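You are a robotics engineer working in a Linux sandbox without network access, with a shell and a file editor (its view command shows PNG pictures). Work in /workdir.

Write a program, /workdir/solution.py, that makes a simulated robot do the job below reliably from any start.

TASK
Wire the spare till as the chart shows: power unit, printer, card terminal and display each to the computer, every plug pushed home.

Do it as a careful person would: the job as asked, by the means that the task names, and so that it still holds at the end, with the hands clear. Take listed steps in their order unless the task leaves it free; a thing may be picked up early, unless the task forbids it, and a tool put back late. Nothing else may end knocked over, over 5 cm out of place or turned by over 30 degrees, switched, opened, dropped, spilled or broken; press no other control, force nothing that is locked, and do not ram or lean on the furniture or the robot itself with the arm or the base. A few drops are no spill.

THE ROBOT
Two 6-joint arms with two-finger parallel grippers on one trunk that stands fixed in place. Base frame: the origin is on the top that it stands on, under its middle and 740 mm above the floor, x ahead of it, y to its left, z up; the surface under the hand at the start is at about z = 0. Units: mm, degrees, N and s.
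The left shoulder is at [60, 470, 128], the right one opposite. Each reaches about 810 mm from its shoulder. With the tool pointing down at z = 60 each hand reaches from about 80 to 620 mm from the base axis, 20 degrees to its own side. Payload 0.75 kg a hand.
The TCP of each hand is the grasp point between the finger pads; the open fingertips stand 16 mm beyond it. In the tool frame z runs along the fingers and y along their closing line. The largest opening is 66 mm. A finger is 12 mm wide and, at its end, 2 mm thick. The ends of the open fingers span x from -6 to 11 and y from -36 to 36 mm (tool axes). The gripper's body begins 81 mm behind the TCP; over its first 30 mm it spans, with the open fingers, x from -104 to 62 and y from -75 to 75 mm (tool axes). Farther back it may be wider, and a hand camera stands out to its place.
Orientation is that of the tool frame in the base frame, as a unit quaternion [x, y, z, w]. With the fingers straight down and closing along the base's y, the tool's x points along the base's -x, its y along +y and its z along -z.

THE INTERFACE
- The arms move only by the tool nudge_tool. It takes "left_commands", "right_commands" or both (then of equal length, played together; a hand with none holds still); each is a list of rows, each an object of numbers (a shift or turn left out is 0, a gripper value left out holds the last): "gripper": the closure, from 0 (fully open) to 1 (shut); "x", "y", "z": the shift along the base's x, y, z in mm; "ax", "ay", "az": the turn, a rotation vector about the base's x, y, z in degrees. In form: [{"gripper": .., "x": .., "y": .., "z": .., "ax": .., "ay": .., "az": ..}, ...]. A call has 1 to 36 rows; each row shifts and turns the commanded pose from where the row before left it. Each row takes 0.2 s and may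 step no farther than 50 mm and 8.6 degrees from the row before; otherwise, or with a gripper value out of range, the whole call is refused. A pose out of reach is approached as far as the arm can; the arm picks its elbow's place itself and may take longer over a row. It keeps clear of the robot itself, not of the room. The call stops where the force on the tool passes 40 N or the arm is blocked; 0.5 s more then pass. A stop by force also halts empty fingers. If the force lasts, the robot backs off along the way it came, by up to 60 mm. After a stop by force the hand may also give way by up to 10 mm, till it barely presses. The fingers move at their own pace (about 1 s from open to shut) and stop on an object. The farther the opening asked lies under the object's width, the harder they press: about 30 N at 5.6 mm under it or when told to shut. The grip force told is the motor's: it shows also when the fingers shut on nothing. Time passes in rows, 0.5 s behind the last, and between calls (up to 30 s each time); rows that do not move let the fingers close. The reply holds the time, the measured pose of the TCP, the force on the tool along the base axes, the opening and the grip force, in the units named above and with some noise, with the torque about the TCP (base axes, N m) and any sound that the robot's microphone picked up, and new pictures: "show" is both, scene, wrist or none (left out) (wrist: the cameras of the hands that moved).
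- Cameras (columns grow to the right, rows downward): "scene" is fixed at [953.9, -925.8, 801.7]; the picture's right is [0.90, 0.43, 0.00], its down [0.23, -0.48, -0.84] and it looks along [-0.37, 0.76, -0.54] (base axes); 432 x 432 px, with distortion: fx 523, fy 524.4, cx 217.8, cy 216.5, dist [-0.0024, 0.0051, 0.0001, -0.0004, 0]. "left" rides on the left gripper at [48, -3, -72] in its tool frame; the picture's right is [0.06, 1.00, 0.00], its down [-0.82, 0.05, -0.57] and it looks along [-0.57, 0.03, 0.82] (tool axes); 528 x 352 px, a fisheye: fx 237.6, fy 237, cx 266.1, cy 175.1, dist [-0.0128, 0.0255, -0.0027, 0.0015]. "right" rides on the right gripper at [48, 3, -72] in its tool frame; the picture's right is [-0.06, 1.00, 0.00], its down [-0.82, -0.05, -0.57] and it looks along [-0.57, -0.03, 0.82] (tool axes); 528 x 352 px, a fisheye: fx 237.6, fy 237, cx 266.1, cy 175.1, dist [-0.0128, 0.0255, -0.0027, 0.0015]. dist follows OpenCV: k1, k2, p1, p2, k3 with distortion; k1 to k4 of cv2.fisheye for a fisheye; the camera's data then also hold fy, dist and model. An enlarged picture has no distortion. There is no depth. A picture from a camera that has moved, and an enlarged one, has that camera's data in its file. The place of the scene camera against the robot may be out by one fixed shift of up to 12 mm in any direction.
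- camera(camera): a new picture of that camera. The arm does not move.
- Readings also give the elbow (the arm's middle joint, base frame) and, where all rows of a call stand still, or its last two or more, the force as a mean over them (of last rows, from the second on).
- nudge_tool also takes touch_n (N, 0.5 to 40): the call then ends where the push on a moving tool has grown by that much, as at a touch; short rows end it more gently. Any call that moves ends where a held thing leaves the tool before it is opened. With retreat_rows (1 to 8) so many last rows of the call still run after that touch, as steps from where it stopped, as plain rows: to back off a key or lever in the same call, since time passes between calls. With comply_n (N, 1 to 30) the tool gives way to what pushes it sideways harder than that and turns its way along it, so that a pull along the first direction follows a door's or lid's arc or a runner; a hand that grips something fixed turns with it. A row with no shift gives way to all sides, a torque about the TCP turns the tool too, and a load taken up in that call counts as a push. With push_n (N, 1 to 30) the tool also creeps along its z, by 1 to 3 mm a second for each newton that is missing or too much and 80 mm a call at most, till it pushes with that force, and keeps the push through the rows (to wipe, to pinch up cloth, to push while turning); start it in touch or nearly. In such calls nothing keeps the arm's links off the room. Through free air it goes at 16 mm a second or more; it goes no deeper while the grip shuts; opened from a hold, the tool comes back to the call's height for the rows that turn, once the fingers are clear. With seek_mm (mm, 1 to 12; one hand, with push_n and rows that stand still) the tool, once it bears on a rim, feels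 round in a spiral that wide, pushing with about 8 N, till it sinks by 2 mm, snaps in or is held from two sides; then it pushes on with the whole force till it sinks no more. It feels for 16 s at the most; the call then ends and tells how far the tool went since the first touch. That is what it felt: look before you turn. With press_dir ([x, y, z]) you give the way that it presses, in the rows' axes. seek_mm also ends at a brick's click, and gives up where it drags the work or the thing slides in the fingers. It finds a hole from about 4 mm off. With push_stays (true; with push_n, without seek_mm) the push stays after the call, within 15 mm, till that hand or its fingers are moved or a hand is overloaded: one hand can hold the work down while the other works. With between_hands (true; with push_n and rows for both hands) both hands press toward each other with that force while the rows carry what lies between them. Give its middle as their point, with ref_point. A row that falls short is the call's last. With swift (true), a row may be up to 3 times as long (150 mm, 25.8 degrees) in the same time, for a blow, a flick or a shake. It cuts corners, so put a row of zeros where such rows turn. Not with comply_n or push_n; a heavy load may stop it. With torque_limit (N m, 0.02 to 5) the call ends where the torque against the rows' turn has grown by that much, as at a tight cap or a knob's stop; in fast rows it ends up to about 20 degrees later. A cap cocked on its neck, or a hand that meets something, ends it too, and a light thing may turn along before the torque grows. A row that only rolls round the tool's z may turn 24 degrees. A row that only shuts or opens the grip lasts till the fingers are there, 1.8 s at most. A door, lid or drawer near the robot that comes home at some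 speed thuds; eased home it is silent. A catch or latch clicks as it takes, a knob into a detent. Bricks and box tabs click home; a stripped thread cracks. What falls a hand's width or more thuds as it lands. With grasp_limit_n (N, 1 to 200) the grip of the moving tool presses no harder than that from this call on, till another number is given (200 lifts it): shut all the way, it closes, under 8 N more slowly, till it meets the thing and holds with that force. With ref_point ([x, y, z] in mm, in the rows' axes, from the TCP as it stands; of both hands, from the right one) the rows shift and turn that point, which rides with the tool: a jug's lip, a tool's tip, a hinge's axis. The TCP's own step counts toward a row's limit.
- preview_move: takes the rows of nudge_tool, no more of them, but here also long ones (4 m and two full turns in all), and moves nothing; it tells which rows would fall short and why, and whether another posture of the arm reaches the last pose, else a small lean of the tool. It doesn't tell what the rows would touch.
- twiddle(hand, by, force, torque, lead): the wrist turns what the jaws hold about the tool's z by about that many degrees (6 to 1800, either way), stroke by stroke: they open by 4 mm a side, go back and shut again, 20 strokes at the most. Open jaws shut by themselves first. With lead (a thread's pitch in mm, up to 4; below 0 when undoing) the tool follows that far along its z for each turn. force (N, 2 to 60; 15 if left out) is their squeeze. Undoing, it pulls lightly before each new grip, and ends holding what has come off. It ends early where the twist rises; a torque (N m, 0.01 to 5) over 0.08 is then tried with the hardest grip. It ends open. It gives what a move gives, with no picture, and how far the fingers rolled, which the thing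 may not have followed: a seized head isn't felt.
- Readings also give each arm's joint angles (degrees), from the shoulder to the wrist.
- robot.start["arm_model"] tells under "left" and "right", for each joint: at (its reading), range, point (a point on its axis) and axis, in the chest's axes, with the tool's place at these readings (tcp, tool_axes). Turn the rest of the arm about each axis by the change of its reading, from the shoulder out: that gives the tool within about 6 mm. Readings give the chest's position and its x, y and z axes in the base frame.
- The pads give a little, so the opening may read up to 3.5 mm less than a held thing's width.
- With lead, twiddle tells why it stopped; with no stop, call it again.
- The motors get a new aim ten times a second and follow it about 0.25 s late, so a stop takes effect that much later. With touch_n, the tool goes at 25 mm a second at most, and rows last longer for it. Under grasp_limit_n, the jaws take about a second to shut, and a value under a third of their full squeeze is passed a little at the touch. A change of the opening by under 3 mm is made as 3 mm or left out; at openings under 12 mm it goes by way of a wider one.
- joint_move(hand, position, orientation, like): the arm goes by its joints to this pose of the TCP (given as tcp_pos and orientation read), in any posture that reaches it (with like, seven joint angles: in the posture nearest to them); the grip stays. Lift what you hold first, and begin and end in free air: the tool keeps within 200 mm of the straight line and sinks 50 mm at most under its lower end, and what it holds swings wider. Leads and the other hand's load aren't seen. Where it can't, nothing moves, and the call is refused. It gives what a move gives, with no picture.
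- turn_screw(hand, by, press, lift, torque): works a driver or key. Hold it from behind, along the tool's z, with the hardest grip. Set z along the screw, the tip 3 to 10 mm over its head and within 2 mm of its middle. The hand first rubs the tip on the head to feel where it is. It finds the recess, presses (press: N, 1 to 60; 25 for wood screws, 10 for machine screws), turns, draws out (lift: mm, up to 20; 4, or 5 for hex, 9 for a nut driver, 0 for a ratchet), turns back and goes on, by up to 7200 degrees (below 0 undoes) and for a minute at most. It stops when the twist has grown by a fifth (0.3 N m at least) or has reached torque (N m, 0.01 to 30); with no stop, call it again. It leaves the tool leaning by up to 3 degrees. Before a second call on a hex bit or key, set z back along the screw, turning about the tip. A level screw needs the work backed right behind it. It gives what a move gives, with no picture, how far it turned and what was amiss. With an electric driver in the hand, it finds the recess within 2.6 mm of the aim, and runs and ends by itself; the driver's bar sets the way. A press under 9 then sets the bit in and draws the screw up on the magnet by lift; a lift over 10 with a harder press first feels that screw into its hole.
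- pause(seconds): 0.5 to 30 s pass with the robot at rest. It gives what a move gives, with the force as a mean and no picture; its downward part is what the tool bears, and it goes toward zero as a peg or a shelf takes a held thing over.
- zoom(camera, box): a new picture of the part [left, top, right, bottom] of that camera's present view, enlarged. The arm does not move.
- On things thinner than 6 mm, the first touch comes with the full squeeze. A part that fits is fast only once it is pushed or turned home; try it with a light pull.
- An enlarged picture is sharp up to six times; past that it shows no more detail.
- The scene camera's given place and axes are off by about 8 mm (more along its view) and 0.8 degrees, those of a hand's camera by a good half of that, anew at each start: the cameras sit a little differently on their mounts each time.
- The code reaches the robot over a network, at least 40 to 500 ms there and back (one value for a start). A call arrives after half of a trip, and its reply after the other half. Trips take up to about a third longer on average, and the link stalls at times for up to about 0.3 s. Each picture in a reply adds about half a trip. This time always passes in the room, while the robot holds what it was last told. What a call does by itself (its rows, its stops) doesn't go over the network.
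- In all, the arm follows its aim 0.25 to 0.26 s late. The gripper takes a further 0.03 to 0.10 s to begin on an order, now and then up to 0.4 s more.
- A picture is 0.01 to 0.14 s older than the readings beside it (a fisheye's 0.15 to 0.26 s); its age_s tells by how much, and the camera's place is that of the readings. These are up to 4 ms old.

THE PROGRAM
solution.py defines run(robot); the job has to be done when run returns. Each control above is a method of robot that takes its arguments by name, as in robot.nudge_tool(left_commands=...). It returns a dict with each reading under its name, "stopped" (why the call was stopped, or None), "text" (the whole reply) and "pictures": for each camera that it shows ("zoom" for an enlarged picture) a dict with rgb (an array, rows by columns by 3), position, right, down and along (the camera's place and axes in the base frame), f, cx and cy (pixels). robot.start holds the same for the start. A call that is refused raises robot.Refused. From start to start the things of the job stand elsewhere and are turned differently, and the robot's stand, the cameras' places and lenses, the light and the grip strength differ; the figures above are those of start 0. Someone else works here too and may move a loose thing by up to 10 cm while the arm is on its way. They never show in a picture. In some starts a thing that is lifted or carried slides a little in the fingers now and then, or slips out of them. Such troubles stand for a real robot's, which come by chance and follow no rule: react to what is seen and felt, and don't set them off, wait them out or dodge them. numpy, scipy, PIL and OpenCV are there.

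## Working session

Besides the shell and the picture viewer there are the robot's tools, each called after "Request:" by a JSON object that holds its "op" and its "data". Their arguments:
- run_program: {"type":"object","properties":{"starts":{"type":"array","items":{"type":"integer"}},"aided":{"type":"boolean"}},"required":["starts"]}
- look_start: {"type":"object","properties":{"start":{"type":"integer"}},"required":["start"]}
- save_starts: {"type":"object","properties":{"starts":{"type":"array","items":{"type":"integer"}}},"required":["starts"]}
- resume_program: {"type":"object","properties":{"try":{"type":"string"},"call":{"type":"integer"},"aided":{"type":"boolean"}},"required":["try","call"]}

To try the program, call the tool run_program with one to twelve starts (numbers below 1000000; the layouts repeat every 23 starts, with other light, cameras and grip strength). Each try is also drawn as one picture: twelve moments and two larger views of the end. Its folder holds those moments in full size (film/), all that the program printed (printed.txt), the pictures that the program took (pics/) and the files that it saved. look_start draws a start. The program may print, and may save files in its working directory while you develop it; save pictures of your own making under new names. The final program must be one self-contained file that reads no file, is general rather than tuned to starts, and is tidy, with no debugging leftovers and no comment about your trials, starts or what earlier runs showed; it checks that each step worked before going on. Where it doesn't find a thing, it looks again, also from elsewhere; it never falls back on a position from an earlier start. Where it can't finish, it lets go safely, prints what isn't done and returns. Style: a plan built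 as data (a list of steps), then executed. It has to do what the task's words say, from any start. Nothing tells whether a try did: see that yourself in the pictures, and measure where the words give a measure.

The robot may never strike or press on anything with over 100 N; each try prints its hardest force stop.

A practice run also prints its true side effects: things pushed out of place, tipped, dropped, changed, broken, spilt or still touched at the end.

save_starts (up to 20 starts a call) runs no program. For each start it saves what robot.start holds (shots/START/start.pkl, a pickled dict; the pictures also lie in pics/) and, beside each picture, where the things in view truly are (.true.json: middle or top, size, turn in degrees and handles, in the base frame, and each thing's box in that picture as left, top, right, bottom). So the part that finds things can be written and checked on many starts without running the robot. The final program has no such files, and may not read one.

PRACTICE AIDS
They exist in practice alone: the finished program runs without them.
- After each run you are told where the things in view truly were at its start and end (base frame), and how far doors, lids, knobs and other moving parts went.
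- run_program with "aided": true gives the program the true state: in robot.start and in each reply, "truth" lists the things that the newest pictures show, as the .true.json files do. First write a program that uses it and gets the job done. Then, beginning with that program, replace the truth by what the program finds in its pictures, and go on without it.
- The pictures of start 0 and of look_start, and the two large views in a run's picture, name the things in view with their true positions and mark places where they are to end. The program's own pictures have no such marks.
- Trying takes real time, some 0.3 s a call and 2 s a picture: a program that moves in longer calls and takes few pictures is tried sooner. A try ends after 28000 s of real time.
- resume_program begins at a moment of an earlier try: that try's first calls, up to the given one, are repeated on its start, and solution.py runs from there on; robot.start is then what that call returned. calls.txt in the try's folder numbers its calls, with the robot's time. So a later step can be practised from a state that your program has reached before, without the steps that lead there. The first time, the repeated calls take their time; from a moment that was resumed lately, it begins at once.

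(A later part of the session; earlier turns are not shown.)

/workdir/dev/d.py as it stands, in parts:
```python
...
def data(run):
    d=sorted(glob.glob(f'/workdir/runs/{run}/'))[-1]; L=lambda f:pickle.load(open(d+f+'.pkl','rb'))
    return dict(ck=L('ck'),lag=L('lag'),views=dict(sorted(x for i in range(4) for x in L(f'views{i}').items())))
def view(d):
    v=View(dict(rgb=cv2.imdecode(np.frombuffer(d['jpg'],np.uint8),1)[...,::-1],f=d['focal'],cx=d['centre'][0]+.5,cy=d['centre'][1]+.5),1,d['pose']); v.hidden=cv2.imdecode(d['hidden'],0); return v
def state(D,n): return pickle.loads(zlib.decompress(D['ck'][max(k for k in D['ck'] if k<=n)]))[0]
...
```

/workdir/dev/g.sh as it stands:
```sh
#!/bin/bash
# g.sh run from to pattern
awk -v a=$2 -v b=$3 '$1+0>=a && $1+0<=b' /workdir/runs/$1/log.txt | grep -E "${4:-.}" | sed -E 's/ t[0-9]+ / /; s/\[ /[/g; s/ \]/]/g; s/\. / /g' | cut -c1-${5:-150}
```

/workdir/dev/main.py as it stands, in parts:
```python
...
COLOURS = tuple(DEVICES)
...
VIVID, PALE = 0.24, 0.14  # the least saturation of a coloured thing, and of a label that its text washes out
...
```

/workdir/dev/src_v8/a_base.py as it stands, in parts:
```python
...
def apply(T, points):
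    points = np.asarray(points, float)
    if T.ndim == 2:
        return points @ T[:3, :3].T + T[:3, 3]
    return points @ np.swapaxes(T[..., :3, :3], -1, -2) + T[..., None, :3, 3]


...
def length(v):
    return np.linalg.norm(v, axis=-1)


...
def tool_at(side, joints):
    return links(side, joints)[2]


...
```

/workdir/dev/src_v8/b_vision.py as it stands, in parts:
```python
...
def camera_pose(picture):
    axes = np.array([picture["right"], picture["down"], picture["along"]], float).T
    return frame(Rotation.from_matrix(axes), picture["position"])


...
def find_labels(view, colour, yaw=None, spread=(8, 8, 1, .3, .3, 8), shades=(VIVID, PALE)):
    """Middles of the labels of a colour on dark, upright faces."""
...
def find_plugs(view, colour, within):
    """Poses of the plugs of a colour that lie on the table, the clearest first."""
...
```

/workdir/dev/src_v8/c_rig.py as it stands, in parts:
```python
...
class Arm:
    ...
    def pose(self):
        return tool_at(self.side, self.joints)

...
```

```bash
cd /workdir/dev; ./g.sh 055_start240 1 140 '.' 200 | head -80; cat sc1.py; cat pp.py
```

```text
15 chart None
15 row [411.1 -97.7 0 0 0 -0.5] 3
15 cal 8 [0.1 0.1 3.3 -0.4 0 -0.2 0 0 0 0 0 0 0 0 0 0 0 0.] [418.1 -83.9 0.5] [-312.2 -196.6 181.8 303.3]
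15 chart None
15 LOOK [415.7 166.1 50.]
19 cal 9 [-16.6 -6.7 23.2 -0.4 -0.5 -0.3 0.2 -0 0.1 1.2 0.8 3.3 0 0 0 0 0 0.] [430.6 -117.9 1.2] [-313.2 -197.3 182.1 304.6]
19 cal 9 [-16.6 -6.7 23.2 -0.4 -0.5 -0.3 0.2 -0 0.1 1.2 0.8 3.3 0 0 0 0 0 0.] [430.5 -117.9 1.2] [-313.2 -197.3 182.1 304.6]
19 LOOK [429.3 -57.9 50.]
22 cal 9 [-16.6 -6.7 23.2 -0.4 -0.5 -0.3 0.2 -0 0.1 1.2 0.8 3.3 0 0 0 0 0 0.] [430.5 -117.9 1.2] [-313.2 -197.3 182.1 304.6]
22 cal 9 [-16.6 -6.7 23.2 -0.4 -0.5 -0.3 0.2 -0 0.1 1.2 0.8 3.3 0 0 0 0 0 0.] [430.5 -117.9 1.2] [-313.2 -197.3 182.1 304.6]
22 LOOK [559.9 -85.3 0.]
31 mount [-2.2 -4.8 -1.6 0.5 -0.2 0.2]
32 cal 9 [-16.9 -5.6 21.3 -0.4 -0.5 -0.2 0.1 -0.1 0.1 0.4 0.8 3.2 0 0 0 0 0 0.] [432.4 -114.9 1.1] [-313.1 -197.2 181.9 304.3]
32 cal 9 [-16.9 -5.6 21.3 -0.4 -0.5 -0.2 0.1 -0.1 0.1 0.4 0.8 3.2 0 0 0 0 0 0.] [432.4 -114.9 1.1] [-313.1 -197.2 181.9 304.3]
32 chart None
32 LOOK [437.3 -364.8 50.]
38 cal 11 [-9.8 -4 18.6 -0.6 0 -0.2 0.2 -0.1 0.2 1.4 1.6 6 -1 0.1 -0.1 -3.1 -0.9 0.3] [425.7 -94.9 1.] [-302.3 -192.8 178 298.6]
38 cal 11 [-9.8 -4 18.6 -0.6 0 -0.2 0.2 -0.1 0.2 1.4 1.6 6 -1 0.1 -0.1 -3.1 -0.9 0.3] [425.7 -94.9 1.] [-302.3 -192.8 178 298.6]
38 LOOK [426.7 -154.9 50.]
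41 cal 14 [-10.8 8.9 8.1 -0.1 0.3 0.3 0.5 0 0.4 4 1.7 6.6 -0.8 0.2 0 -1.6 -1.1 3.6] [436.6 -68.9 -0.5] [-311.4 -198.5 178.3 298.2]
41 cal 16 [-12.3 10.8 4.9 -0.1 0.4 -0 0.5 0 0.4 4.1 1.8 7 -0.7 -0 -0.1 -2 -0.8 3.7] [434.7 -68 -0.6] [-312.5 -198.9 179 299.4]
41 LOOK [564.4 -99.3 0.]
50 mount [-5.5 3.9 -1.2 0.4 -0.2 -0.7]
51 cal 17 [-12.1 11.5 1.5 -0.1 0.5 0.1 0.5 0.1 0.5 4.6 1.9 7.3 -0.8 0.2 0.1 -1.7 -0.8 4.4] [436.9 -61.5 -0.6] [-311.2 -197 178.3 298.3]
51 cal 24 [-13.7 9.4 -5.1 -0.2 0.7 0.1 0.5 0.1 0.5 4.6 2.1 8 -0.5 0.1 0.2 -1.9 -0.7 4.3] [434.1 -60.5 -0.6] [-311 -196.9 178.4 299.2]
51 chart None
51 == STEP 1 stand the chart clear of the arms
51 CK step
51 == STEP 2 find the other devices
51 CK step
51 == STEP 3 see how the leads lie
51 CK step
60 survey red ([555 -64 275.] [507 -69 274.]) (1652 1440 1823 1700)
60 survey blue ([639 103 277.] [592 97 277.]) (1652 1440 1823 1700)
60 survey yellow ([495 -205 104.]) (1652 1440 1823 1700)
60 survey green ([630 -210 111.] [585 -229 112.]) (1652 1440 1823 1700)
60 snags {'red': np.int64(0), 'blue': np.int64(0), 'yellow': np.int64(0), 'green': np.int64(0)}
60 == STEP 4 clear the green lead away
60 CK step
60 cal 24 [-13.7 9.4 -5.1 -0.2 0.7 0.1 0.5 0.1 0.5 4.6 2.1 8 -0.5 0.1 0.2 -1.9 -0.7 4.3] [434.1 -60.5 -0.6] [-311 -196.9 178.4 299.2]
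67 survey green ([585 -229 112.] [630 -210 111.]) (1652 1441 1830 1702)
67 CK step
67 HAUL right green 0.43 0.43 [656.6 -413.3] [0 -90 0.] to TUG False
73 cord [0 -2 0.] 0.65
82 pinched 2.10 [0.7 -1 -1.] [-3.8 -0.4 2.6]
90 cal 24 [-13.7 9.4 -5.1 -0.2 0.7 0.1 0.5 0.1 0.5 4.6 2.1 8 -0.5 0.1 0.2 -1.9 -0.7 4.3] [434.1 -60.5 -0.6] [-311 -196.9 178.4 299.2]
97 survey green ([572 -153 64.] [646 -154 65.]) (1649 1440 1785 1218)
97 CK step
97 HAUL right green 2.93 0.45 [568.5 -364.2] [38.7 90 0.] to [512 -221 254.] False
102 cord [3 12.3 3.] 0.68
111 pinched 2.10 [-0.3 4.2 -0.8] [-13 -2.4 11.3]
119 cal 24 [-13.7 9.4 -5.1 -0.2 0.7 0.1 0.5 0.1 0.5 4.6 2.1 8 -0.5 0.1 0.2 -1.9 -0.7 4.3] [434.1 -60.5 -0.6] [-311 -196.9 178.4 299.2]
126 survey green ([467 -181 62.] [515 -243 73.]) (1650 1440 1650 1452)
126 CK step
126 HAUL left green 1.38 0.62 [593 -23.] [25.9 90 0.] to [518 359 284.] True
131 cord [0 0 0.] 0.30
131 PRINT Setback in trying to clear the green lead away: the cord is not where it was seen
136 cal 24 [-13.7 9.4 -5.1 -0.2 0.7 0.1 0.5 0.1 0.5 4.6 2.1 8 -0.5 0.1 0.2 -1.9 -0.7 4.3] [434.1 -60.5 -0.6] [-311 -196.9 178.4 299.2]
from d import *
S=pickle.load(open('sc0.pkl','rb'))
for st in sorted(S):
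    v=view(S[st]); L={c:find_labels(v,c) for c in COLOURS}; row,mem=find_series(L,SOCKET_PITCH,9)
    p=v.pose[:3,3]
    print(st,p.round(),'%.2f'%((p[0]-425)/length(p-[425,0,55])),[len(L[c]) for c in COLOURS],len(mem),None if row is None else np.r_[row[:2,3],yaw_of(row)].round(1))
from d import *
ims=[]
for a in sys.argv[3:]:
    run,ns=a.split(':'); D=data(run.replace('_','_start'))
    for x in ns.split(','):
        lo,hi=map(int,(x.split('-')*2)[:2]); N=[n for n in D['views'] if D['views'][n]['name']!='scene']
        ims+=[pic(D,n) for n in ([max(n for n in N if n<=lo)] if lo==hi else [n for n in N if lo<=n<=hi])]
grid(ims,int(sys.argv[1]),'../v/a.png',float(sys.argv[2]))
```

```bash
cd /workdir/dev; python pp.py 2 1.0 055_240:19,22,32,38,41,51; cat d.py; ls ../tries 2>/dev/null | tail -3; ls /workdir
```

```text
import sys,glob,pickle,zlib,cv2,numpy as np
import main as M
from main import *
from u import grid
np.set_printoptions(precision=2,suppress=True,linewidth=200)
M.DBG=print
def data(run):
    d=sorted(glob.glob(f'/workdir/runs/{run}/'))[-1]; L=lambda f:pickle.load(open(d+f+'.pkl','rb'))
    return dict(ck=L('ck'),lag=L('lag'),views=dict(sorted(x for i in range(4) for x in L(f'views{i}').items())))
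def view(d):
    v=View(dict(rgb=cv2.imdecode(np.frombuffer(d['jpg'],np.uint8),1)[...,::-1],f=d['focal'],cx=d['centre'][0]+.5,cy=d['centre'][1]+.5),1,d['pose']); v.hidden=cv2.imdecode(d['hidden'],0); return v
def state(D,n): return pickle.loads(zlib.decompress(D['ck'][max(k for k in D['ck'] if k<=n)]))[0]
def rgb(v,g=.8): return np.ascontiguousarray((255*(np.clip(v.img,0,255)/255)**g).astype(np.uint8))
def dots(im,uv,col=(255,0,255)):
    for p in uv: cv2.circle(im,tuple(np.clip(p,-1e4,1e4).round().astype(int)),1,col,-1)
def top(v,row,y=560,k=1.6):
    yy,xx=np.meshgrid(np.arange(-y,y,k),np.arange(-90,290,k))
    return np.ascontiguousarray(sample(v.img,v.project(apply(row,np.stack([xx,yy,0*xx+3],-1))),0).clip(0,255).astype(np.uint8))
def pic(D,n):
    d=D['views'][n]; v=view(d); im=rgb(v)
    for kind,a,r in d.get('fits',[]):
        if kind=='plug': dots(im,v.project(apply(r[0],plug_outline(a[0],(inverse(r[0])@v.pose)[:3,3],3)[0])))
        else: dots(im,v.project(apply(r[0],np.r_[rim_outline(a[0])[0],LABEL_OUTLINE[0]])),(0,255,255))
    if d['name']=='scene': im=cv2.resize(im,(528,528),interpolation=cv2.INTER_AREA)
    cv2.putText(im,str(n),(5,30),0,1,(255,0,255),2); return im
if __name__=='__main__':
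    # d.py RUN cols scale calls... | d.py RUN cols scale scene [from to]
    ims=[]
    for run in sorted(glob.glob('/workdir/runs/'+sys.argv[1])):
      D=data(run.split('/')[-1]); a=sys.argv[4:]
      if a[0] in ('scene','last'):
        row=state(D,1e9).bench.row; lo,hi=map(int,a[1:]) if a[1:] else (0,1e9)
        N=[n for n,d in D['views'].items() if d['name']=='scene' and lo<=n<=hi]
        for n in N[-1:] if a[0]=='last' else N:
                im=top(view(D['views'][n]),row); cv2.putText(im,run.split('start')[1]+':'+str(n),(5,30),0,1,(255,0,255),2)
                if (im.max(2)>0).mean()>.5: ims.append(im)
      else:
        for x in a:
            lo,hi=map(int,(x.split('-')*2)[:2]); ims+=[pic(D,n) for n in D['views'] if lo<=n<=hi and (lo==hi or D['views'][n]['name']!='scene')]
    grid(ims,int(sys.argv[2]),'/workdir/v/a.png',float(sys.argv[3]))
dev
pics
runs
shots
solution.py
start0
v
```

View /workdir/v/a.png

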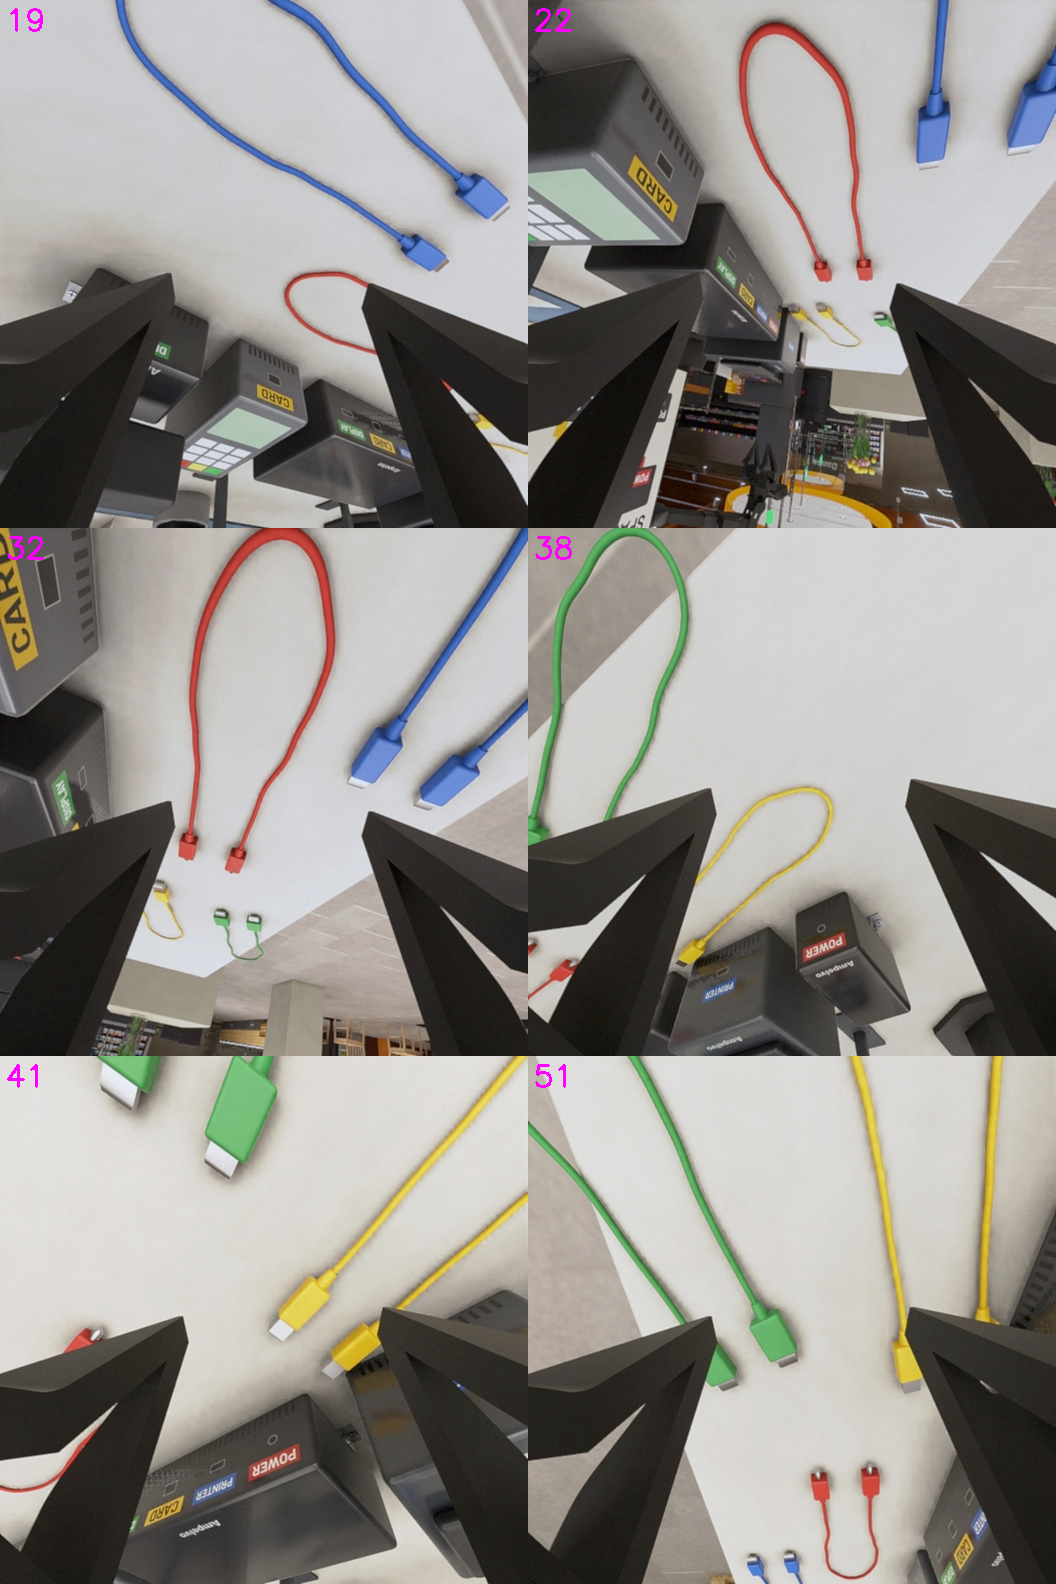

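```bash
cd /workdir/dev; cat src/b_vision.py
```

```text
# -------------------------------------------------------------------------------------------- vision

VIVID, PALE = 0.24, 0.14  # the least saturation of a coloured thing, and of a label that its text washes out


def white_gains(rgb):
    pixels = np.asarray(rgb)[::3, ::3].reshape(-1, 3).astype(float)
    top = pixels.max(1)
    pixels = pixels[(top < 252) & (top > 60) & (pixels.min(1) > 0.6 * top)]
    pixels = pixels[pixels.sum(1) >= np.percentile(pixels.sum(1), 60)]
    return (1 / np.median(pixels / pixels.mean(1, keepdims=True), axis=0)).astype(np.float32)


def colourness(img, colour, relative=True):
    hue, saturation, top = cv2.split(cv2.cvtColor(img, cv2.COLOR_RGB2HSV))
    middle, width = HUES[colour]
    return np.clip((width - np.abs(wrap(hue - middle))) / 8, 0, 1) * saturation * top / (top + 30 if relative else 255)


def closing(img, size):
    return cv2.morphologyEx(img, cv2.MORPH_CLOSE, np.ones((size, size)))


def sample(img, uv, outside=np.nan):
    uv = np.asarray(uv, np.float32)
    count = uv.size // 2
    values = cv2.remap(img, np.resize(uv, (count // 1024 + 1, 1024, 2)), None, cv2.INTER_LINEAR,
                       borderValue=(outside,) * 4)
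    return values.reshape(-1, *img.shape[2:])[:count].reshape(uv.shape[:-1] + img.shape[2:])


def camera_pose(picture):
    axes = np.array([picture["right"], picture["down"], picture["along"]], float).T
    return frame(Rotation.from_matrix(axes), picture["position"])


class View:
    """An undistorted picture, its camera's pose, and the pixels that are known to show nothing of use."""

    def __init__(self, picture, gains, pose):
        self.img = np.minimum(picture["rgb"] * gains, 255 * np.min(gains), dtype=np.float32)  # glare stays white
        self.focal, self.centre = picture["f"], np.array([picture["cx"], picture["cy"]]) - 0.5
        self.pose = pose
        self.hidden = np.zeros(self.img.shape[:2], np.uint8)

    def pixels(self, local):
        return local[..., :2] / np.maximum(local[..., 2:], 1e-3) * self.focal + self.centre

    def project(self, points):
        return self.pixels(apply(inverse(self.pose), points))

    def rays(self, uv):
        xy = (np.asarray(uv, float) - self.centre) / self.focal
        return unit(np.concatenate([xy, np.ones_like(xy[..., :1])], -1)) @ self.pose[:3, :3].T

    def at_height(self, uv, z):
        rays = self.rays(uv)
        return self.pose[:3, 3] + rays * (z - self.pose[2, 3]) / np.minimum(rays[..., 2:], -1e-3)

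    def scale_at(self, points):
        return self.focal / np.maximum(apply(inverse(self.pose), points)[..., 2], 1)

    def cover(self, solids, grow=0):
        """The pixels that convex solids, each given by its corners, cover."""
        mask = np.zeros_like(self.hidden)
        for corners in solids:
            hull = cv2.convexHull(np.clip(self.project(corners), -1e4, 1e4).round().astype(np.int32))
            cv2.fillConvexPoly(mask, hull, 1)
            cv2.polylines(mask, [hull], True, 1, 2 * grow + 1)
        return mask

    def coloured(self, colour, least=VIVID):
        return ((colourness(self.img, colour) > least) & (self.hidden == 0)).astype(np.uint8)

    def around(self, point, radius):
        """The part of this view about a point."""
        uv = self.project(point + CORNERS * radius)
        size = np.array(self.img.shape[1::-1])
        u, v = low = np.clip(uv.min(0) - 12, 0, size - 2).astype(int)
        right, bottom = np.clip(uv.max(0) + 12, low + 2, size).astype(int)
        cx, cy = self.centre - low + 0.5
        part = View({"rgb": self.img[v:bottom, u:right], "f": self.focal, "cx": cx, "cy": cy}, 1, self.pose)
        part.hidden = np.ascontiguousarray(self.hidden[v:bottom, u:right])
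        return part


def snap(signal, uv, normal, reach, blur, ridge=False):
    """Moves outline points along their normals to the signal's steepest fall, or to its ridge."""
    step, half = (blur / 4, 12) if ridge else (max(0.5, blur / 2), 4)
    lag = np.arange(-half, half + 1) * step / blur
    kernel = (1 - lag ** 2 if ridge else -lag) * np.exp(-0.5 * lag ** 2)
    kernel = (kernel - kernel.mean()) / kernel.clip(0).sum()
    count = int(np.ceil(reach / step)) + 1 + half
    t = np.arange(-count, count + 1) * step
    profile = sample(signal, uv[:, None] + t[:, None] * normal[:, None])
    response = np.nan_to_num(np.lib.stride_tricks.sliding_window_view(profile, len(kernel), axis=1) @ kernel)
    response = length(response) if response.ndim == 3 else response
    t = t[half:-half]
    k = 1 + np.argmax((response * (1 - 0.4 * (t / t[-1]) ** 2))[:, 1:-1], axis=1)
    a, b, c = (response[np.arange(len(uv)), k + d] for d in (-1, 0, 1))
    offset = t[k] + step * np.clip(0.5 * (c - a) / np.maximum(2 * b - a - c, 1e-9), -1, 1)
    return uv + offset[:, None] * normal, np.where((b >= a) & (b >= c), b, 0)


def fit_outline(view, pose, outline, find, reaches, spread, start=None):
    """Fits a thing's pose to the edges that are found about its outline.

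    Gives the pose and the shares of the visible and of the whole outline that lie on edges.
    """
    x = np.zeros(6) if start is None else untwist(inverse(pose) @ start)
    to_camera = inverse(view.pose) @ pose
    for reach in reaches:
        T = to_camera @ twist(x)
        points, along, outward = outline(inverse(T)[:3, 3])
        uv, ahead, outside = (view.pixels(apply(T, points + d)) for d in (0, 0.1 * along, 0.1 * outward))
        normal = unit(ahead - uv)[:, ::-1] * [1, -1]
        normal *= np.where(np.sum(normal * (outside - uv), 1) < 0, -1, 1)[:, None]
        found, good = find(uv, normal, reach)
        shown = sample(view.hidden, found, 1) == 0
        good &= shown
        if good.sum() < 8:
            return pose, 0.0, 0.0

        def misses(x):
            return np.sum((view.pixels(apply(to_camera @ twist(x), points[good])) - found[good]) * normal[good], 1)

        x = solve(misses, x, spread, max(0.3, reach / 6))
    matched = np.sum(np.abs(misses(x)) < max(0.9, 0.45 * reach))
    return pose @ twist(x), matched / shown.sum(), matched / len(uv)


def edges_of(signal):
    def find(uv, normal, reach):
        found, strength = snap(signal, uv, normal, reach, max(0.8, reach / 8))
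        return found, strength > max(0.04, 0.35 * np.percentile(strength, 75))
    return find


def edge(a, b, outward, count):
    """Points of a straight piece of outline, with its direction and the way out at each."""
    a, b = np.asarray(a, float), np.asarray(b, float)
    t = (np.arange(count)[:, None] + 0.5) / count
    return np.stack([a + t * (b - a), np.tile(unit(b - a), (count, 1)), np.tile(outward, (count, 1))])


def rectangle(half, up, counts):
    w, h = half
    return np.concatenate([piece for s in (-1, 1) for piece in (
        edge([0, 1 - w, up + s * h], [0, w - 1, up + s * h], [0, 0, s], counts[0]),
        edge([0, s * w, up + 0.9 - h], [0, s * w, up + h - 0.9], [0, s, 0], counts[1]))], 1)


def ring(x, radius, count=16):
    a = np.arange(count) * 2 * np.pi / count
    return np.stack([np.full(count, x), radius * np.cos(a), radius * np.sin(a)], 1)


LABEL_OUTLINE = rectangle(LABEL, LABEL_UP, (14, 6))


def rim_outline(colour):
    if colour != "red":
        return rectangle(RIM[colour], 0, (16, 12))
    out = ring(0, 1, 56)
    return np.stack([RIM[colour][0] * out, np.cross([1, 0, 0], out), out])


def plug_solids(colour):
    """Body, strain relief, tip and the start of the cord, each as corners and a rounding."""
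    half, (reach, w, h) = BODY[colour], TIP[colour]
    tip = [ring(half[0] + x, w - less) if colour == "red" else
           lattice([half[0] + x], (less - w, w - less), (less - h, h - less))
           for x, less in ((0, 0), (reach - CHAMFER, 0), (reach, CHAMFER))]
    tail = -half[0] - RELIEF
    return [(CORNERS * (half - ROUNDING), ROUNDING), (np.r_[ring(-half[0], 4.17), ring(tail, 2.93)], 0),
            (np.concatenate(tip), 0), (np.r_[ring(tail, 1.7), ring(tail - 12, 2.2)], 0)]


def plug_outline(colour, eye, parts):
    """The silhouette of a plug's first parts, as seen from the eye."""
    axis = unit(-eye)
    side = unit(np.cross(axis, [0.9, 0.4, 0.01]))

    def seen(points):
        local = (points - eye) @ np.array([side, np.cross(axis, side), axis]).T
        return (length(eye) * local[:, :2] / local[:, 2:]).astype(np.float32)

    hulls = [(corners[cv2.convexHull(seen(corners), returnPoints=False)[:, 0]], rounding)
             for corners, rounding in plug_solids(colour)]
    pieces = []
    for k, (hull, rounding) in enumerate(hulls[:parts]):
        loop = np.r_[hull, hull[:1]]
        run = np.r_[0, np.cumsum(length(np.diff(seen(loop), axis=0)))]
        share, i = np.modf(np.interp(np.arange(0.4, run[-1] - 0.01, 0.8), run, np.arange(len(run))))
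        a, b = loop[i.astype(int)], loop[i.astype(int) + 1]
        outward = unit(np.cross(a - eye, b - eye))
        outward *= np.sign(np.sum(outward * (a - hull.mean(0)), 1, keepdims=True))
        points = a + share[:, None] * (b - a) + rounding * outward
        free = np.ones(len(points), bool)
        for m, (other, grown) in enumerate(hulls):
            tip_behind_body = (k, m) == (0, 2) and eye[0] < BODY[colour][0]
            if m != k and not tip_behind_body:
                polygon = seen(other)
                free &= [cv2.pointPolygonTest(polygon, p, True) < -0.7 - grown for p in seen(points).tolist()]
        pieces.append(np.stack([points, unit(b - a), outward])[:, free])
    return np.concatenate(pieces, 1)


def fit_label(view, colour, pose, spread):
    part = view.around(apply(pose, [0, 0, LABEL_UP]), 26)
    scale = view.scale_at(pose[:3, 3])
    signal = closing(colourness(part.img, colour, False), int(np.clip(2.5 * scale, 2, 15)) | 1)
    reaches = np.maximum(1.5, scale * np.array([4, 2, 1]))
    return fit_outline(part, pose, lambda eye: LABEL_OUTLINE, edges_of(signal), reaches, spread)


def fit_plug(view, colour, pose, spread):
    """Fits a plug's coloured parts, from some millimetres off."""
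    part = view.around(pose[:3, 3], 24)
    reaches = np.maximum(1.5, view.scale_at(pose[:3, 3]) * np.array([5, 3, 1.5, 0.8]))
    return fit_outline(part, pose, lambda eye: plug_outline(colour, eye, 2),
                       edges_of(colourness(part.img, colour, False)), reaches, spread)


def refine_plug(view, colour, pose, spread):
    """Fits a plug with its metal tip, in a picture from close by."""
    scale = max(3.0, view.scale_at(pose[:3, 3]))

    def find(uv, normal, reach):
        found, strength = snap(view.img, uv, normal, reach, 0.2 * scale)
        return found, strength > 18

    fits = [fit_outline(view, pose, lambda eye: plug_outline(colour, eye, 3), find, scale * np.array([1, 0.6, 0.5]),
                        spread, start) for start in (pose, fit_plug(view, colour, pose, spread)[0])]
    return max(fits, key=lambda fit: fit[1])


def blobs(mask):
    """Middle, area and direction of each patch in a mask."""
    for contour in cv2.findContours(mask, cv2.RETR_LIST, cv2.CHAIN_APPROX_SIMPLE)[0]:
        m = cv2.moments(cv2.convexHull(contour))
        if m["m00"] >= 40:
            a = 0.5 * np.arctan2(2 * m["mu11"], m["mu20"] - m["mu02"])
            yield np.array([m["m10"], m["m01"]]) / m["m00"], m["m00"], np.array([np.cos(a), np.sin(a)])


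def find_labels(view, colour, yaw=None, spread=(8, 8, 1, .3, .3, 8), shades=(VIVID, PALE)):
    """Middles of the labels of a colour on dark, upright faces."""
    labels, dark = [], max(150, 0.7 * np.percentile(view.img[::8, ::8], 90))
    for uv, area, direction in chain(*(blobs(closing(view.coloured(colour, least), 5)) for least in shades)):
        p, q = view.at_height([uv, uv + direction], SOCKET_Z + LABEL_UP)
        if not on_bench(p):
            continue
        inward = np.cross(q - p, [0, 0, 1])
        inward *= np.sign(inward @ (p - view.pose[:3, 3]))
        pose = flat(p[0], p[1], SOCKET_Z, bearing(inward) if yaw is None else yaw)
        expected = cv2.contourArea(cv2.convexHull(view.project(apply(pose, LABEL_OUTLINE[0])).astype(np.float32)))
        if not 0.4 * expected < area < 2.2 * expected:
            continue
        pose, _, share = fit_label(view, colour, pose, spread)
        surround = sample(view.img, view.project(apply(pose, LABEL_OUTLINE[0] + 3.5 * LABEL_OUTLINE[2])), 0)
        if share > 0.48 and np.median(surround.max(1)) < dark:
            labels.append(apply(pose, [0, 0, LABEL_UP]))
    return labels


def find_tags(view, colour):
    """Middles of the patches of a colour that are as large as the tags on the chart, without their lines."""
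    size = int(8 * view.scale_at([200, 0, TAG_Z])) | 1
    mask = cv2.morphologyEx(closing(view.coloured(colour), size), cv2.MORPH_OPEN, np.ones((size + 2, size + 2)))
    spots = [(view.at_height(uv, TAG_Z), area) for uv, area, _ in blobs(mask)]
    return [p for p, area in spots if on_bench(p) and 300 < area / view.scale_at(p) ** 2 < 2600]


def on_bench(points):
    return (np.abs(points[..., 0] - 320) < 450) & (np.abs(points[..., 1]) < 700)


def find_series(marks, pitch, slack):
    """The frame in which the most marks stand along y at this pitch, in the order of the colours."""
    places = {colour: (i - 1.5) * pitch for i, colour in enumerate(COLOURS)}
    best, best_score = (None, {}), 0
    for first, last in combinations(COLOURS, 2):
        for p, q in product(marks[first], marks[last]):
            along = unit(q - p)
            middle = (p + q - along * (places[first] + places[last])) / 2
            members, score = {}, 0
            for colour in COLOURS:
                misses = [length((m - middle - along * places[colour])[:2]) / slack for m in marks[colour]]
                if misses and min(misses) < 1:
                    members[colour] = marks[colour][np.argmin(misses)]
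                    score += 1 - 0.3 * min(misses)
            if len(members) > 1 and score > best_score:
                best, best_score = (flat(*middle[:2], 0, bearing(along) - 90), members), score
    return best


def find_plugs(view, colour, within):
    """Poses of the plugs of a colour that lie on the table, the clearest first."""
    half = BODY[colour]
    probes = np.array([(x, y, 0, 1.0) for x in (-11, -5.5, 0, 5.5, 10) for y in (2 - half[1], 0, half[1] - 2)]
                      + [(-x, 0, 0, 1.5) for x in (17, 21, 25, 29)] + [(20, 0, 0, -2), (25, 0, 0, -1)]
                      + [(x, s * y, 0, -0.6) for s in (-1, 1)
                         for x, y in ((-24, 8), (-30, 8), (-7, half[1] + 7), (7, half[1] + 7), (22, 6))])
    probes, weights = probes[:, :3], probes[:, 3] / probes[:, 3].clip(0).sum()
    offsets, yaws = lattice(range(-12, 13, 2), range(-12, 13, 2), [0]), np.arange(0, 360, 10)
    mask = closing(view.coloured(colour), 3)
    soft = cv2.GaussianBlur(np.where(view.hidden, np.float32(0.4), mask), (0, 0), 1.2)
    plugs = []
    for _ in range(5):
        v, u = np.nonzero(mask)
        places = view.at_height(np.stack([u, v], 1), half[2])
        thickness = cv2.distanceTransform(mask, cv2.DIST_L2, 5)[v, u] / view.scale_at(places) * within(places)
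        if thickness.max(initial=0) < 4.4:
            break
        middle = places[thickness.argmax()]
        scores = sample(soft, view.project(middle + offsets[:, None, None] + apply(turn(Z, yaws), probes)), 0.4) @ weights
        i, j = np.unravel_index(scores.argmax(), scores.shape)
        doubt = 500 / length(middle - view.pose[:3, 3])
        pose, _, share = fit_plug(view, colour, flat(*middle + offsets[i], yaws[j]), (8, 8, doubt, doubt, doubt, 15))
        score = sample(soft, view.project(apply(pose, probes)), 0.4) @ weights
        if share > 0.3 and score > 0.5:
            plugs.append((share + score, flat(*view.at_height(view.project(pose[:3, 3]), LYING_Z), yaw_of(pose))))
        mask &= 1 - view.cover([apply(pose, CORNERS * half), middle + 4 * CORNERS])
    return [pose for _, pose in sorted(plugs, key=lambda plug: -plug[0])]


def find_crossings(view, lower, upper):
    """Where a cord of one colour runs over one of another, which shows as a gap in the lower."""
    contours = cv2.findContours(view.coloured(lower), cv2.RETR_EXTERNAL, cv2.CHAIN_APPROX_NONE)[0]
    pieces = [contour[:, 0] for contour in contours if cv2.contourArea(contour) > 60]
    cover, places = cv2.dilate(view.coloured(upper), np.ones((5, 5))), []
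    for a, b in combinations([piece for piece in pieces if on_bench(view.at_height(piece[0], CORD_Z))], 2):
        distances, nearest = cKDTree(a).query(b)
        gap = np.linspace(a[nearest[distances.argmin()]], b[distances.argmin()], 12)
        ends = view.at_height(gap[[0, -1]], CORD_Z)
        if length(ends[1] - ends[0]) < 75 and sample(cover, gap[3:-3], 0).mean() > 0.4:
            places.append(ends.mean(0))
    return np.reshape(places, (-1, 3))


def fit_socket(view, colour, pose, search, spread):
    """Fits a socket's bright rim and its label. Gives the pose and the share of them that was found."""
    scale = view.scale_at(pose[:3, 3])
    light = np.log(view.img.min(2) + 25)
    tint = closing(colourness(view.img, colour), int(3.4 * scale) | 1)
    ground = cv2.morphologyEx(cv2.blur(light, (3, 3)), cv2.MORPH_OPEN, np.ones((int(2.2 * scale) | 1,) * 2))
    ridges = np.clip(cv2.GaussianBlur(light - ground, (0, 0), 0.45 * scale) / 0.3, 0, 1) * (tint < 0.2)
    ridges = np.where(view.hidden, 0.3, ridges).astype(np.float32)
    marked = np.where(view.hidden, 0.5, tint > 0.2).astype(np.float32)
    rim, (label, _, outward) = rim_outline(colour), LABEL_OUTLINE
    steps = np.arange(-search, search + 0.1, 0.6) * scale
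    moves = np.stack(np.meshgrid(steps, steps), -1).reshape(-1, 1, 2)
    eye, guesses = view.pose[:3, 3], []
    for nearer in (-search / 2, 0, search / 2):
        T = shift(*nearer * unit(eye - pose[:3, 3])) @ pose
        score = sum(weight * sample(image, view.project(apply(T, points)) + moves, 0.3).mean(1)
                    for weight, image, points in ((1, ridges, rim[0]), (1, marked, label - 1.5 * outward),
                                                  (-1, marked, label + 1.5 * outward)))
        place = eye + view.rays(view.project(T[:3, 3]) + moves[score.argmax(), 0]) * length(T[:3, 3] - eye)
        guesses.append((score.max(), shift(*place - pose[:3, 3]) @ pose))
    count = rim.shape[1]

    def find(uv, normal, reach):
        found, strength = map(np.concatenate, zip(snap(light, uv[:count], normal[:count], reach, 0.45 * scale, True),
                                                  snap(tint, uv[count:], normal[count:], 1.5 * reach, 0.3 * scale)))
        return found, strength > 0.08

    return fit_outline(view, pose, lambda eye: np.concatenate([rim, LABEL_OUTLINE], 1), find,
                       scale * np.array([1.6, 1, 0.5]), spread, max(guesses, key=lambda guess: guess[0])[1])[:2]


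def finger_outline(gap):
    y = gap / 2
    return np.concatenate([piece for s in (-1, 1) for piece in (
        edge([8.81, s * (y + 2.59), 14], [13.52, s * (y + 13.32), -10], [1, 0, 0.5], 12),
        edge([7.42, s * y, 16], [-0.48, s * y, 16], [0, -s, 0], 8),
        edge([-2.21, s * (y + 0.2), 14], [-12.4, s * (y + 3), -14], [0, -s, 0], 10))], 1)


def fit_mount(mount, shots):
    """Where a hand's camera sits, from the fingers' edges in views at several openings."""
    x = np.zeros(6)
    for reach in (40, 25, 12, 6, 3):
        edges = []
        for view, gap in shots:
            points, along, outward = finger_outline(gap)
            uv, ahead, outside = (view.pixels(apply(inverse(mount @ twist(x)), points + d))
                                  for d in (0, 0.1 * along, 0.1 * outward))
            normal = unit(ahead - uv)[:, ::-1] * [1, -1]
            normal *= np.sign(np.sum(normal * (outside - uv), 1))[:, None]
            found, strength = snap(-np.log(view.img.max(2) + 25), uv, normal, reach, max(1, reach / 10))
            edges.append((view, points, found, normal * (strength > 0.3)[:, None]))

        def misses(x):
            T = inverse(mount @ twist(x))
            return np.concatenate([np.sum((v.pixels(apply(T, p)) - f) * n, 1) for v, p, f, n in edges])

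        x = solve(misses, x, (2.2, 2.2, 5.5, .35, .35, .35), max(0.5, reach / 8))
    return mount @ twist(x)
```

```bash
cd /workdir/dev; cat > t1.py <<'E'
from d import *
D=data('055_start240'); F=state(D,60); b=F.bench
print(b.row[:3,3], b.along)
for s in b.sightings:
    if s.arm is not None: print(s.arm.side, s.mark if isinstance(s.mark,Socket) else 'ray', s.local, apply(tool_at(s.arm.side,s.reading)@s.arm.mount,s.local))
    else: print('scene',s.mark,apply(camera_pose(F.rig.scene),s.local))
for n in (19,22,32,38,41):
    v=view(D['views'][n]); v.hidden[:]=0
    print(n,v.pose[:3,3])
    for c in COLOURS: print('  ',c,[ (p.round(),length(p-v.pose[:3,3]).round()) for p in find_labels(v,c,180,(8,8,8,3,3,3),[VIVID])],[p[:3,3].round() for p in find_plugs(v,c,b.on_table)])
E
python t1.py; grep -i -A14 "start" ../runs/055_start240/*.txt | grep -iv printed | head -5; ls ../runs/055_start240/ ../shots | head -80 | tr '\n' ' '
```

```text
[434.07 -60.47   0.  ] {Socket(colour='red', device='computer'): -78.0, Socket(colour='blue', device='computer'): -26.0, Socket(colour='yellow', device='computer'): 26.0, Socket(colour='green', device='computer'): 78.0, Socket(colour='red', device='power unit'): np.float64(-310.99723030261674), Socket(colour='blue', device='printer'): np.float64(-196.9218316678566), Socket(colour='yellow', device='card terminal'): np.float64(178.40933124788552), Socket(colour='green', device='display'): np.float64(299.1783719456737)}
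scene Socket(colour='red', device='computer') [ 410.68 -179.89   56.92]
scene Socket(colour='red', device='power unit') [ 409.28 -427.72   56.59]
scene Socket(colour='blue', device='computer') [ 410.15 -126.32   56.64]
scene Socket(colour='blue', device='printer') [ 410.39 -303.59   57.01]
scene Socket(colour='yellow', device='computer') [412.08 -68.74  57.58]
scene Socket(colour='yellow', device='card terminal') [413.03  92.69  57.85]
scene Socket(colour='green', device='computer') [412.19 -14.57  57.33]
scene Socket(colour='green', device='display') [414.49 218.18  58.44]
left Socket(colour='yellow', device='card terminal') [103.53 110.43 262.25] [436.6   50.13  52.06]
right Socket(colour='red', device='power unit') [ 25.24  80.64 234.93] [ 426.12 -371.72   64.51]
right Socket(colour='blue', device='printer') [-69.32 135.63 275.69] [ 412.44 -255.78   64.29]
right Socket(colour='red', device='computer') [  5.74  56.1  186.29] [ 423.31 -137.22   63.69]
right Socket(colour='blue', device='computer') [-35.58  80.28 205.07] [418.85 -86.    64.59]
right Socket(colour='yellow', device='computer') [-73.22  99.1  212.16] [422.06 -44.    71.42]
right ray [ 24.35 -44.02 180.36] [ 485.16 -195.28    7.03]
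right ray [ -10.42 -115.69  129.09] [ 578.43 -211.7     5.1 ]
right Socket(colour='yellow', device='computer') [143.49 148.35 244.61] [414.96 -47.39  70.88]
right ray [ 27.09 106.8  279.48] [530.6  -57.18  15.92]
right ray [ 75.81 103.4  282.59] [481.85 -59.42  12.37]
right ray [-49.61 260.61 396.72] [601.89 138.21  10.58]
right ray [ -0.68 250.49 387.73] [553.37 123.4   12.83]
right ray [ 80.85 -10.2  203.49] [ 480.53 -197.9     9.25]
right ray [-12.09 -25.83 192.1 ] [ 573.95 -214.68    7.38]
right ray [-55.37  -8.57 204.19] [ 616.64 -192.43    6.95]
19 [585.07 259.57 205.27]
   red [] []
   blue [] [array([621., 116.,   6.]), array([575., 117.,   6.])]
   yellow [(array([431.,  35.,  53.]), np.float64(312.0)), (array([428., 151.,  49.]), np.float64(246.0))] []
   green [(array([435.,  82.,  57.]), np.float64(275.0))] []
22 [556.6  236.16 168.78]
   red [] [array([494.,   4.,   6.]), array([ 163., -424.,    6.]), array([535.,   5.,   6.])]
   blue [] [array([586., 117.,   6.]), array([634., 112.,   6.])]
   yellow [(array([449.,  69.,  56.]), np.float64(228.0)), (array([454., 171.,  55.]), np.float64(166.0))] []
   green [] []
32 [509.82 192.11 153.68]
   red [] []
   blue [] [array([588., 115.,   6.]), array([639., 109.,   6.])]
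   yellow [] []
   green [(array([434.,  89.,  47.]), np.float64(166.0))] []
38 [ 612.76 -455.58  206.9 ]
   red [(array([ 425., -377.,   63.]), np.float64(250.0))] [array([464., -48.,   6.])]
   blue [(array([ 412., -260.,   62.]), np.float64(316.0))] []
   yellow [] [array([ 420., -221.,    6.])]
   green [] []
41 [ 568.02 -237.1   176.9 ]
   red [(array([ 439., -159.,   56.]), np.float64(194.0))] []
   blue [(array([ 436., -107.,   54.]), np.float64(222.0))] []
   yellow [(array([436., -61.,  56.]), np.float64(251.0))] [array([ 501., -221.,    6.]), array([ 456., -235.,    6.])]
   green [] [array([ 593., -239.,    6.])]
../runs/055_start240/: calls.txt ck.pkl film film.png lag.pkl log.txt pics printed.txt solution.py views0.pkl views1.pkl views2.pkl views3.pkl wr.pkl  ../shots: 0 1 10 108 11 111 113 12 13 14 15 16 17 18 19 2 20 21 22 3 36 39 4 42 44 5 50 51 52 53 54 55 56 6 62 65 67 7 8 85 88 9 90 
```

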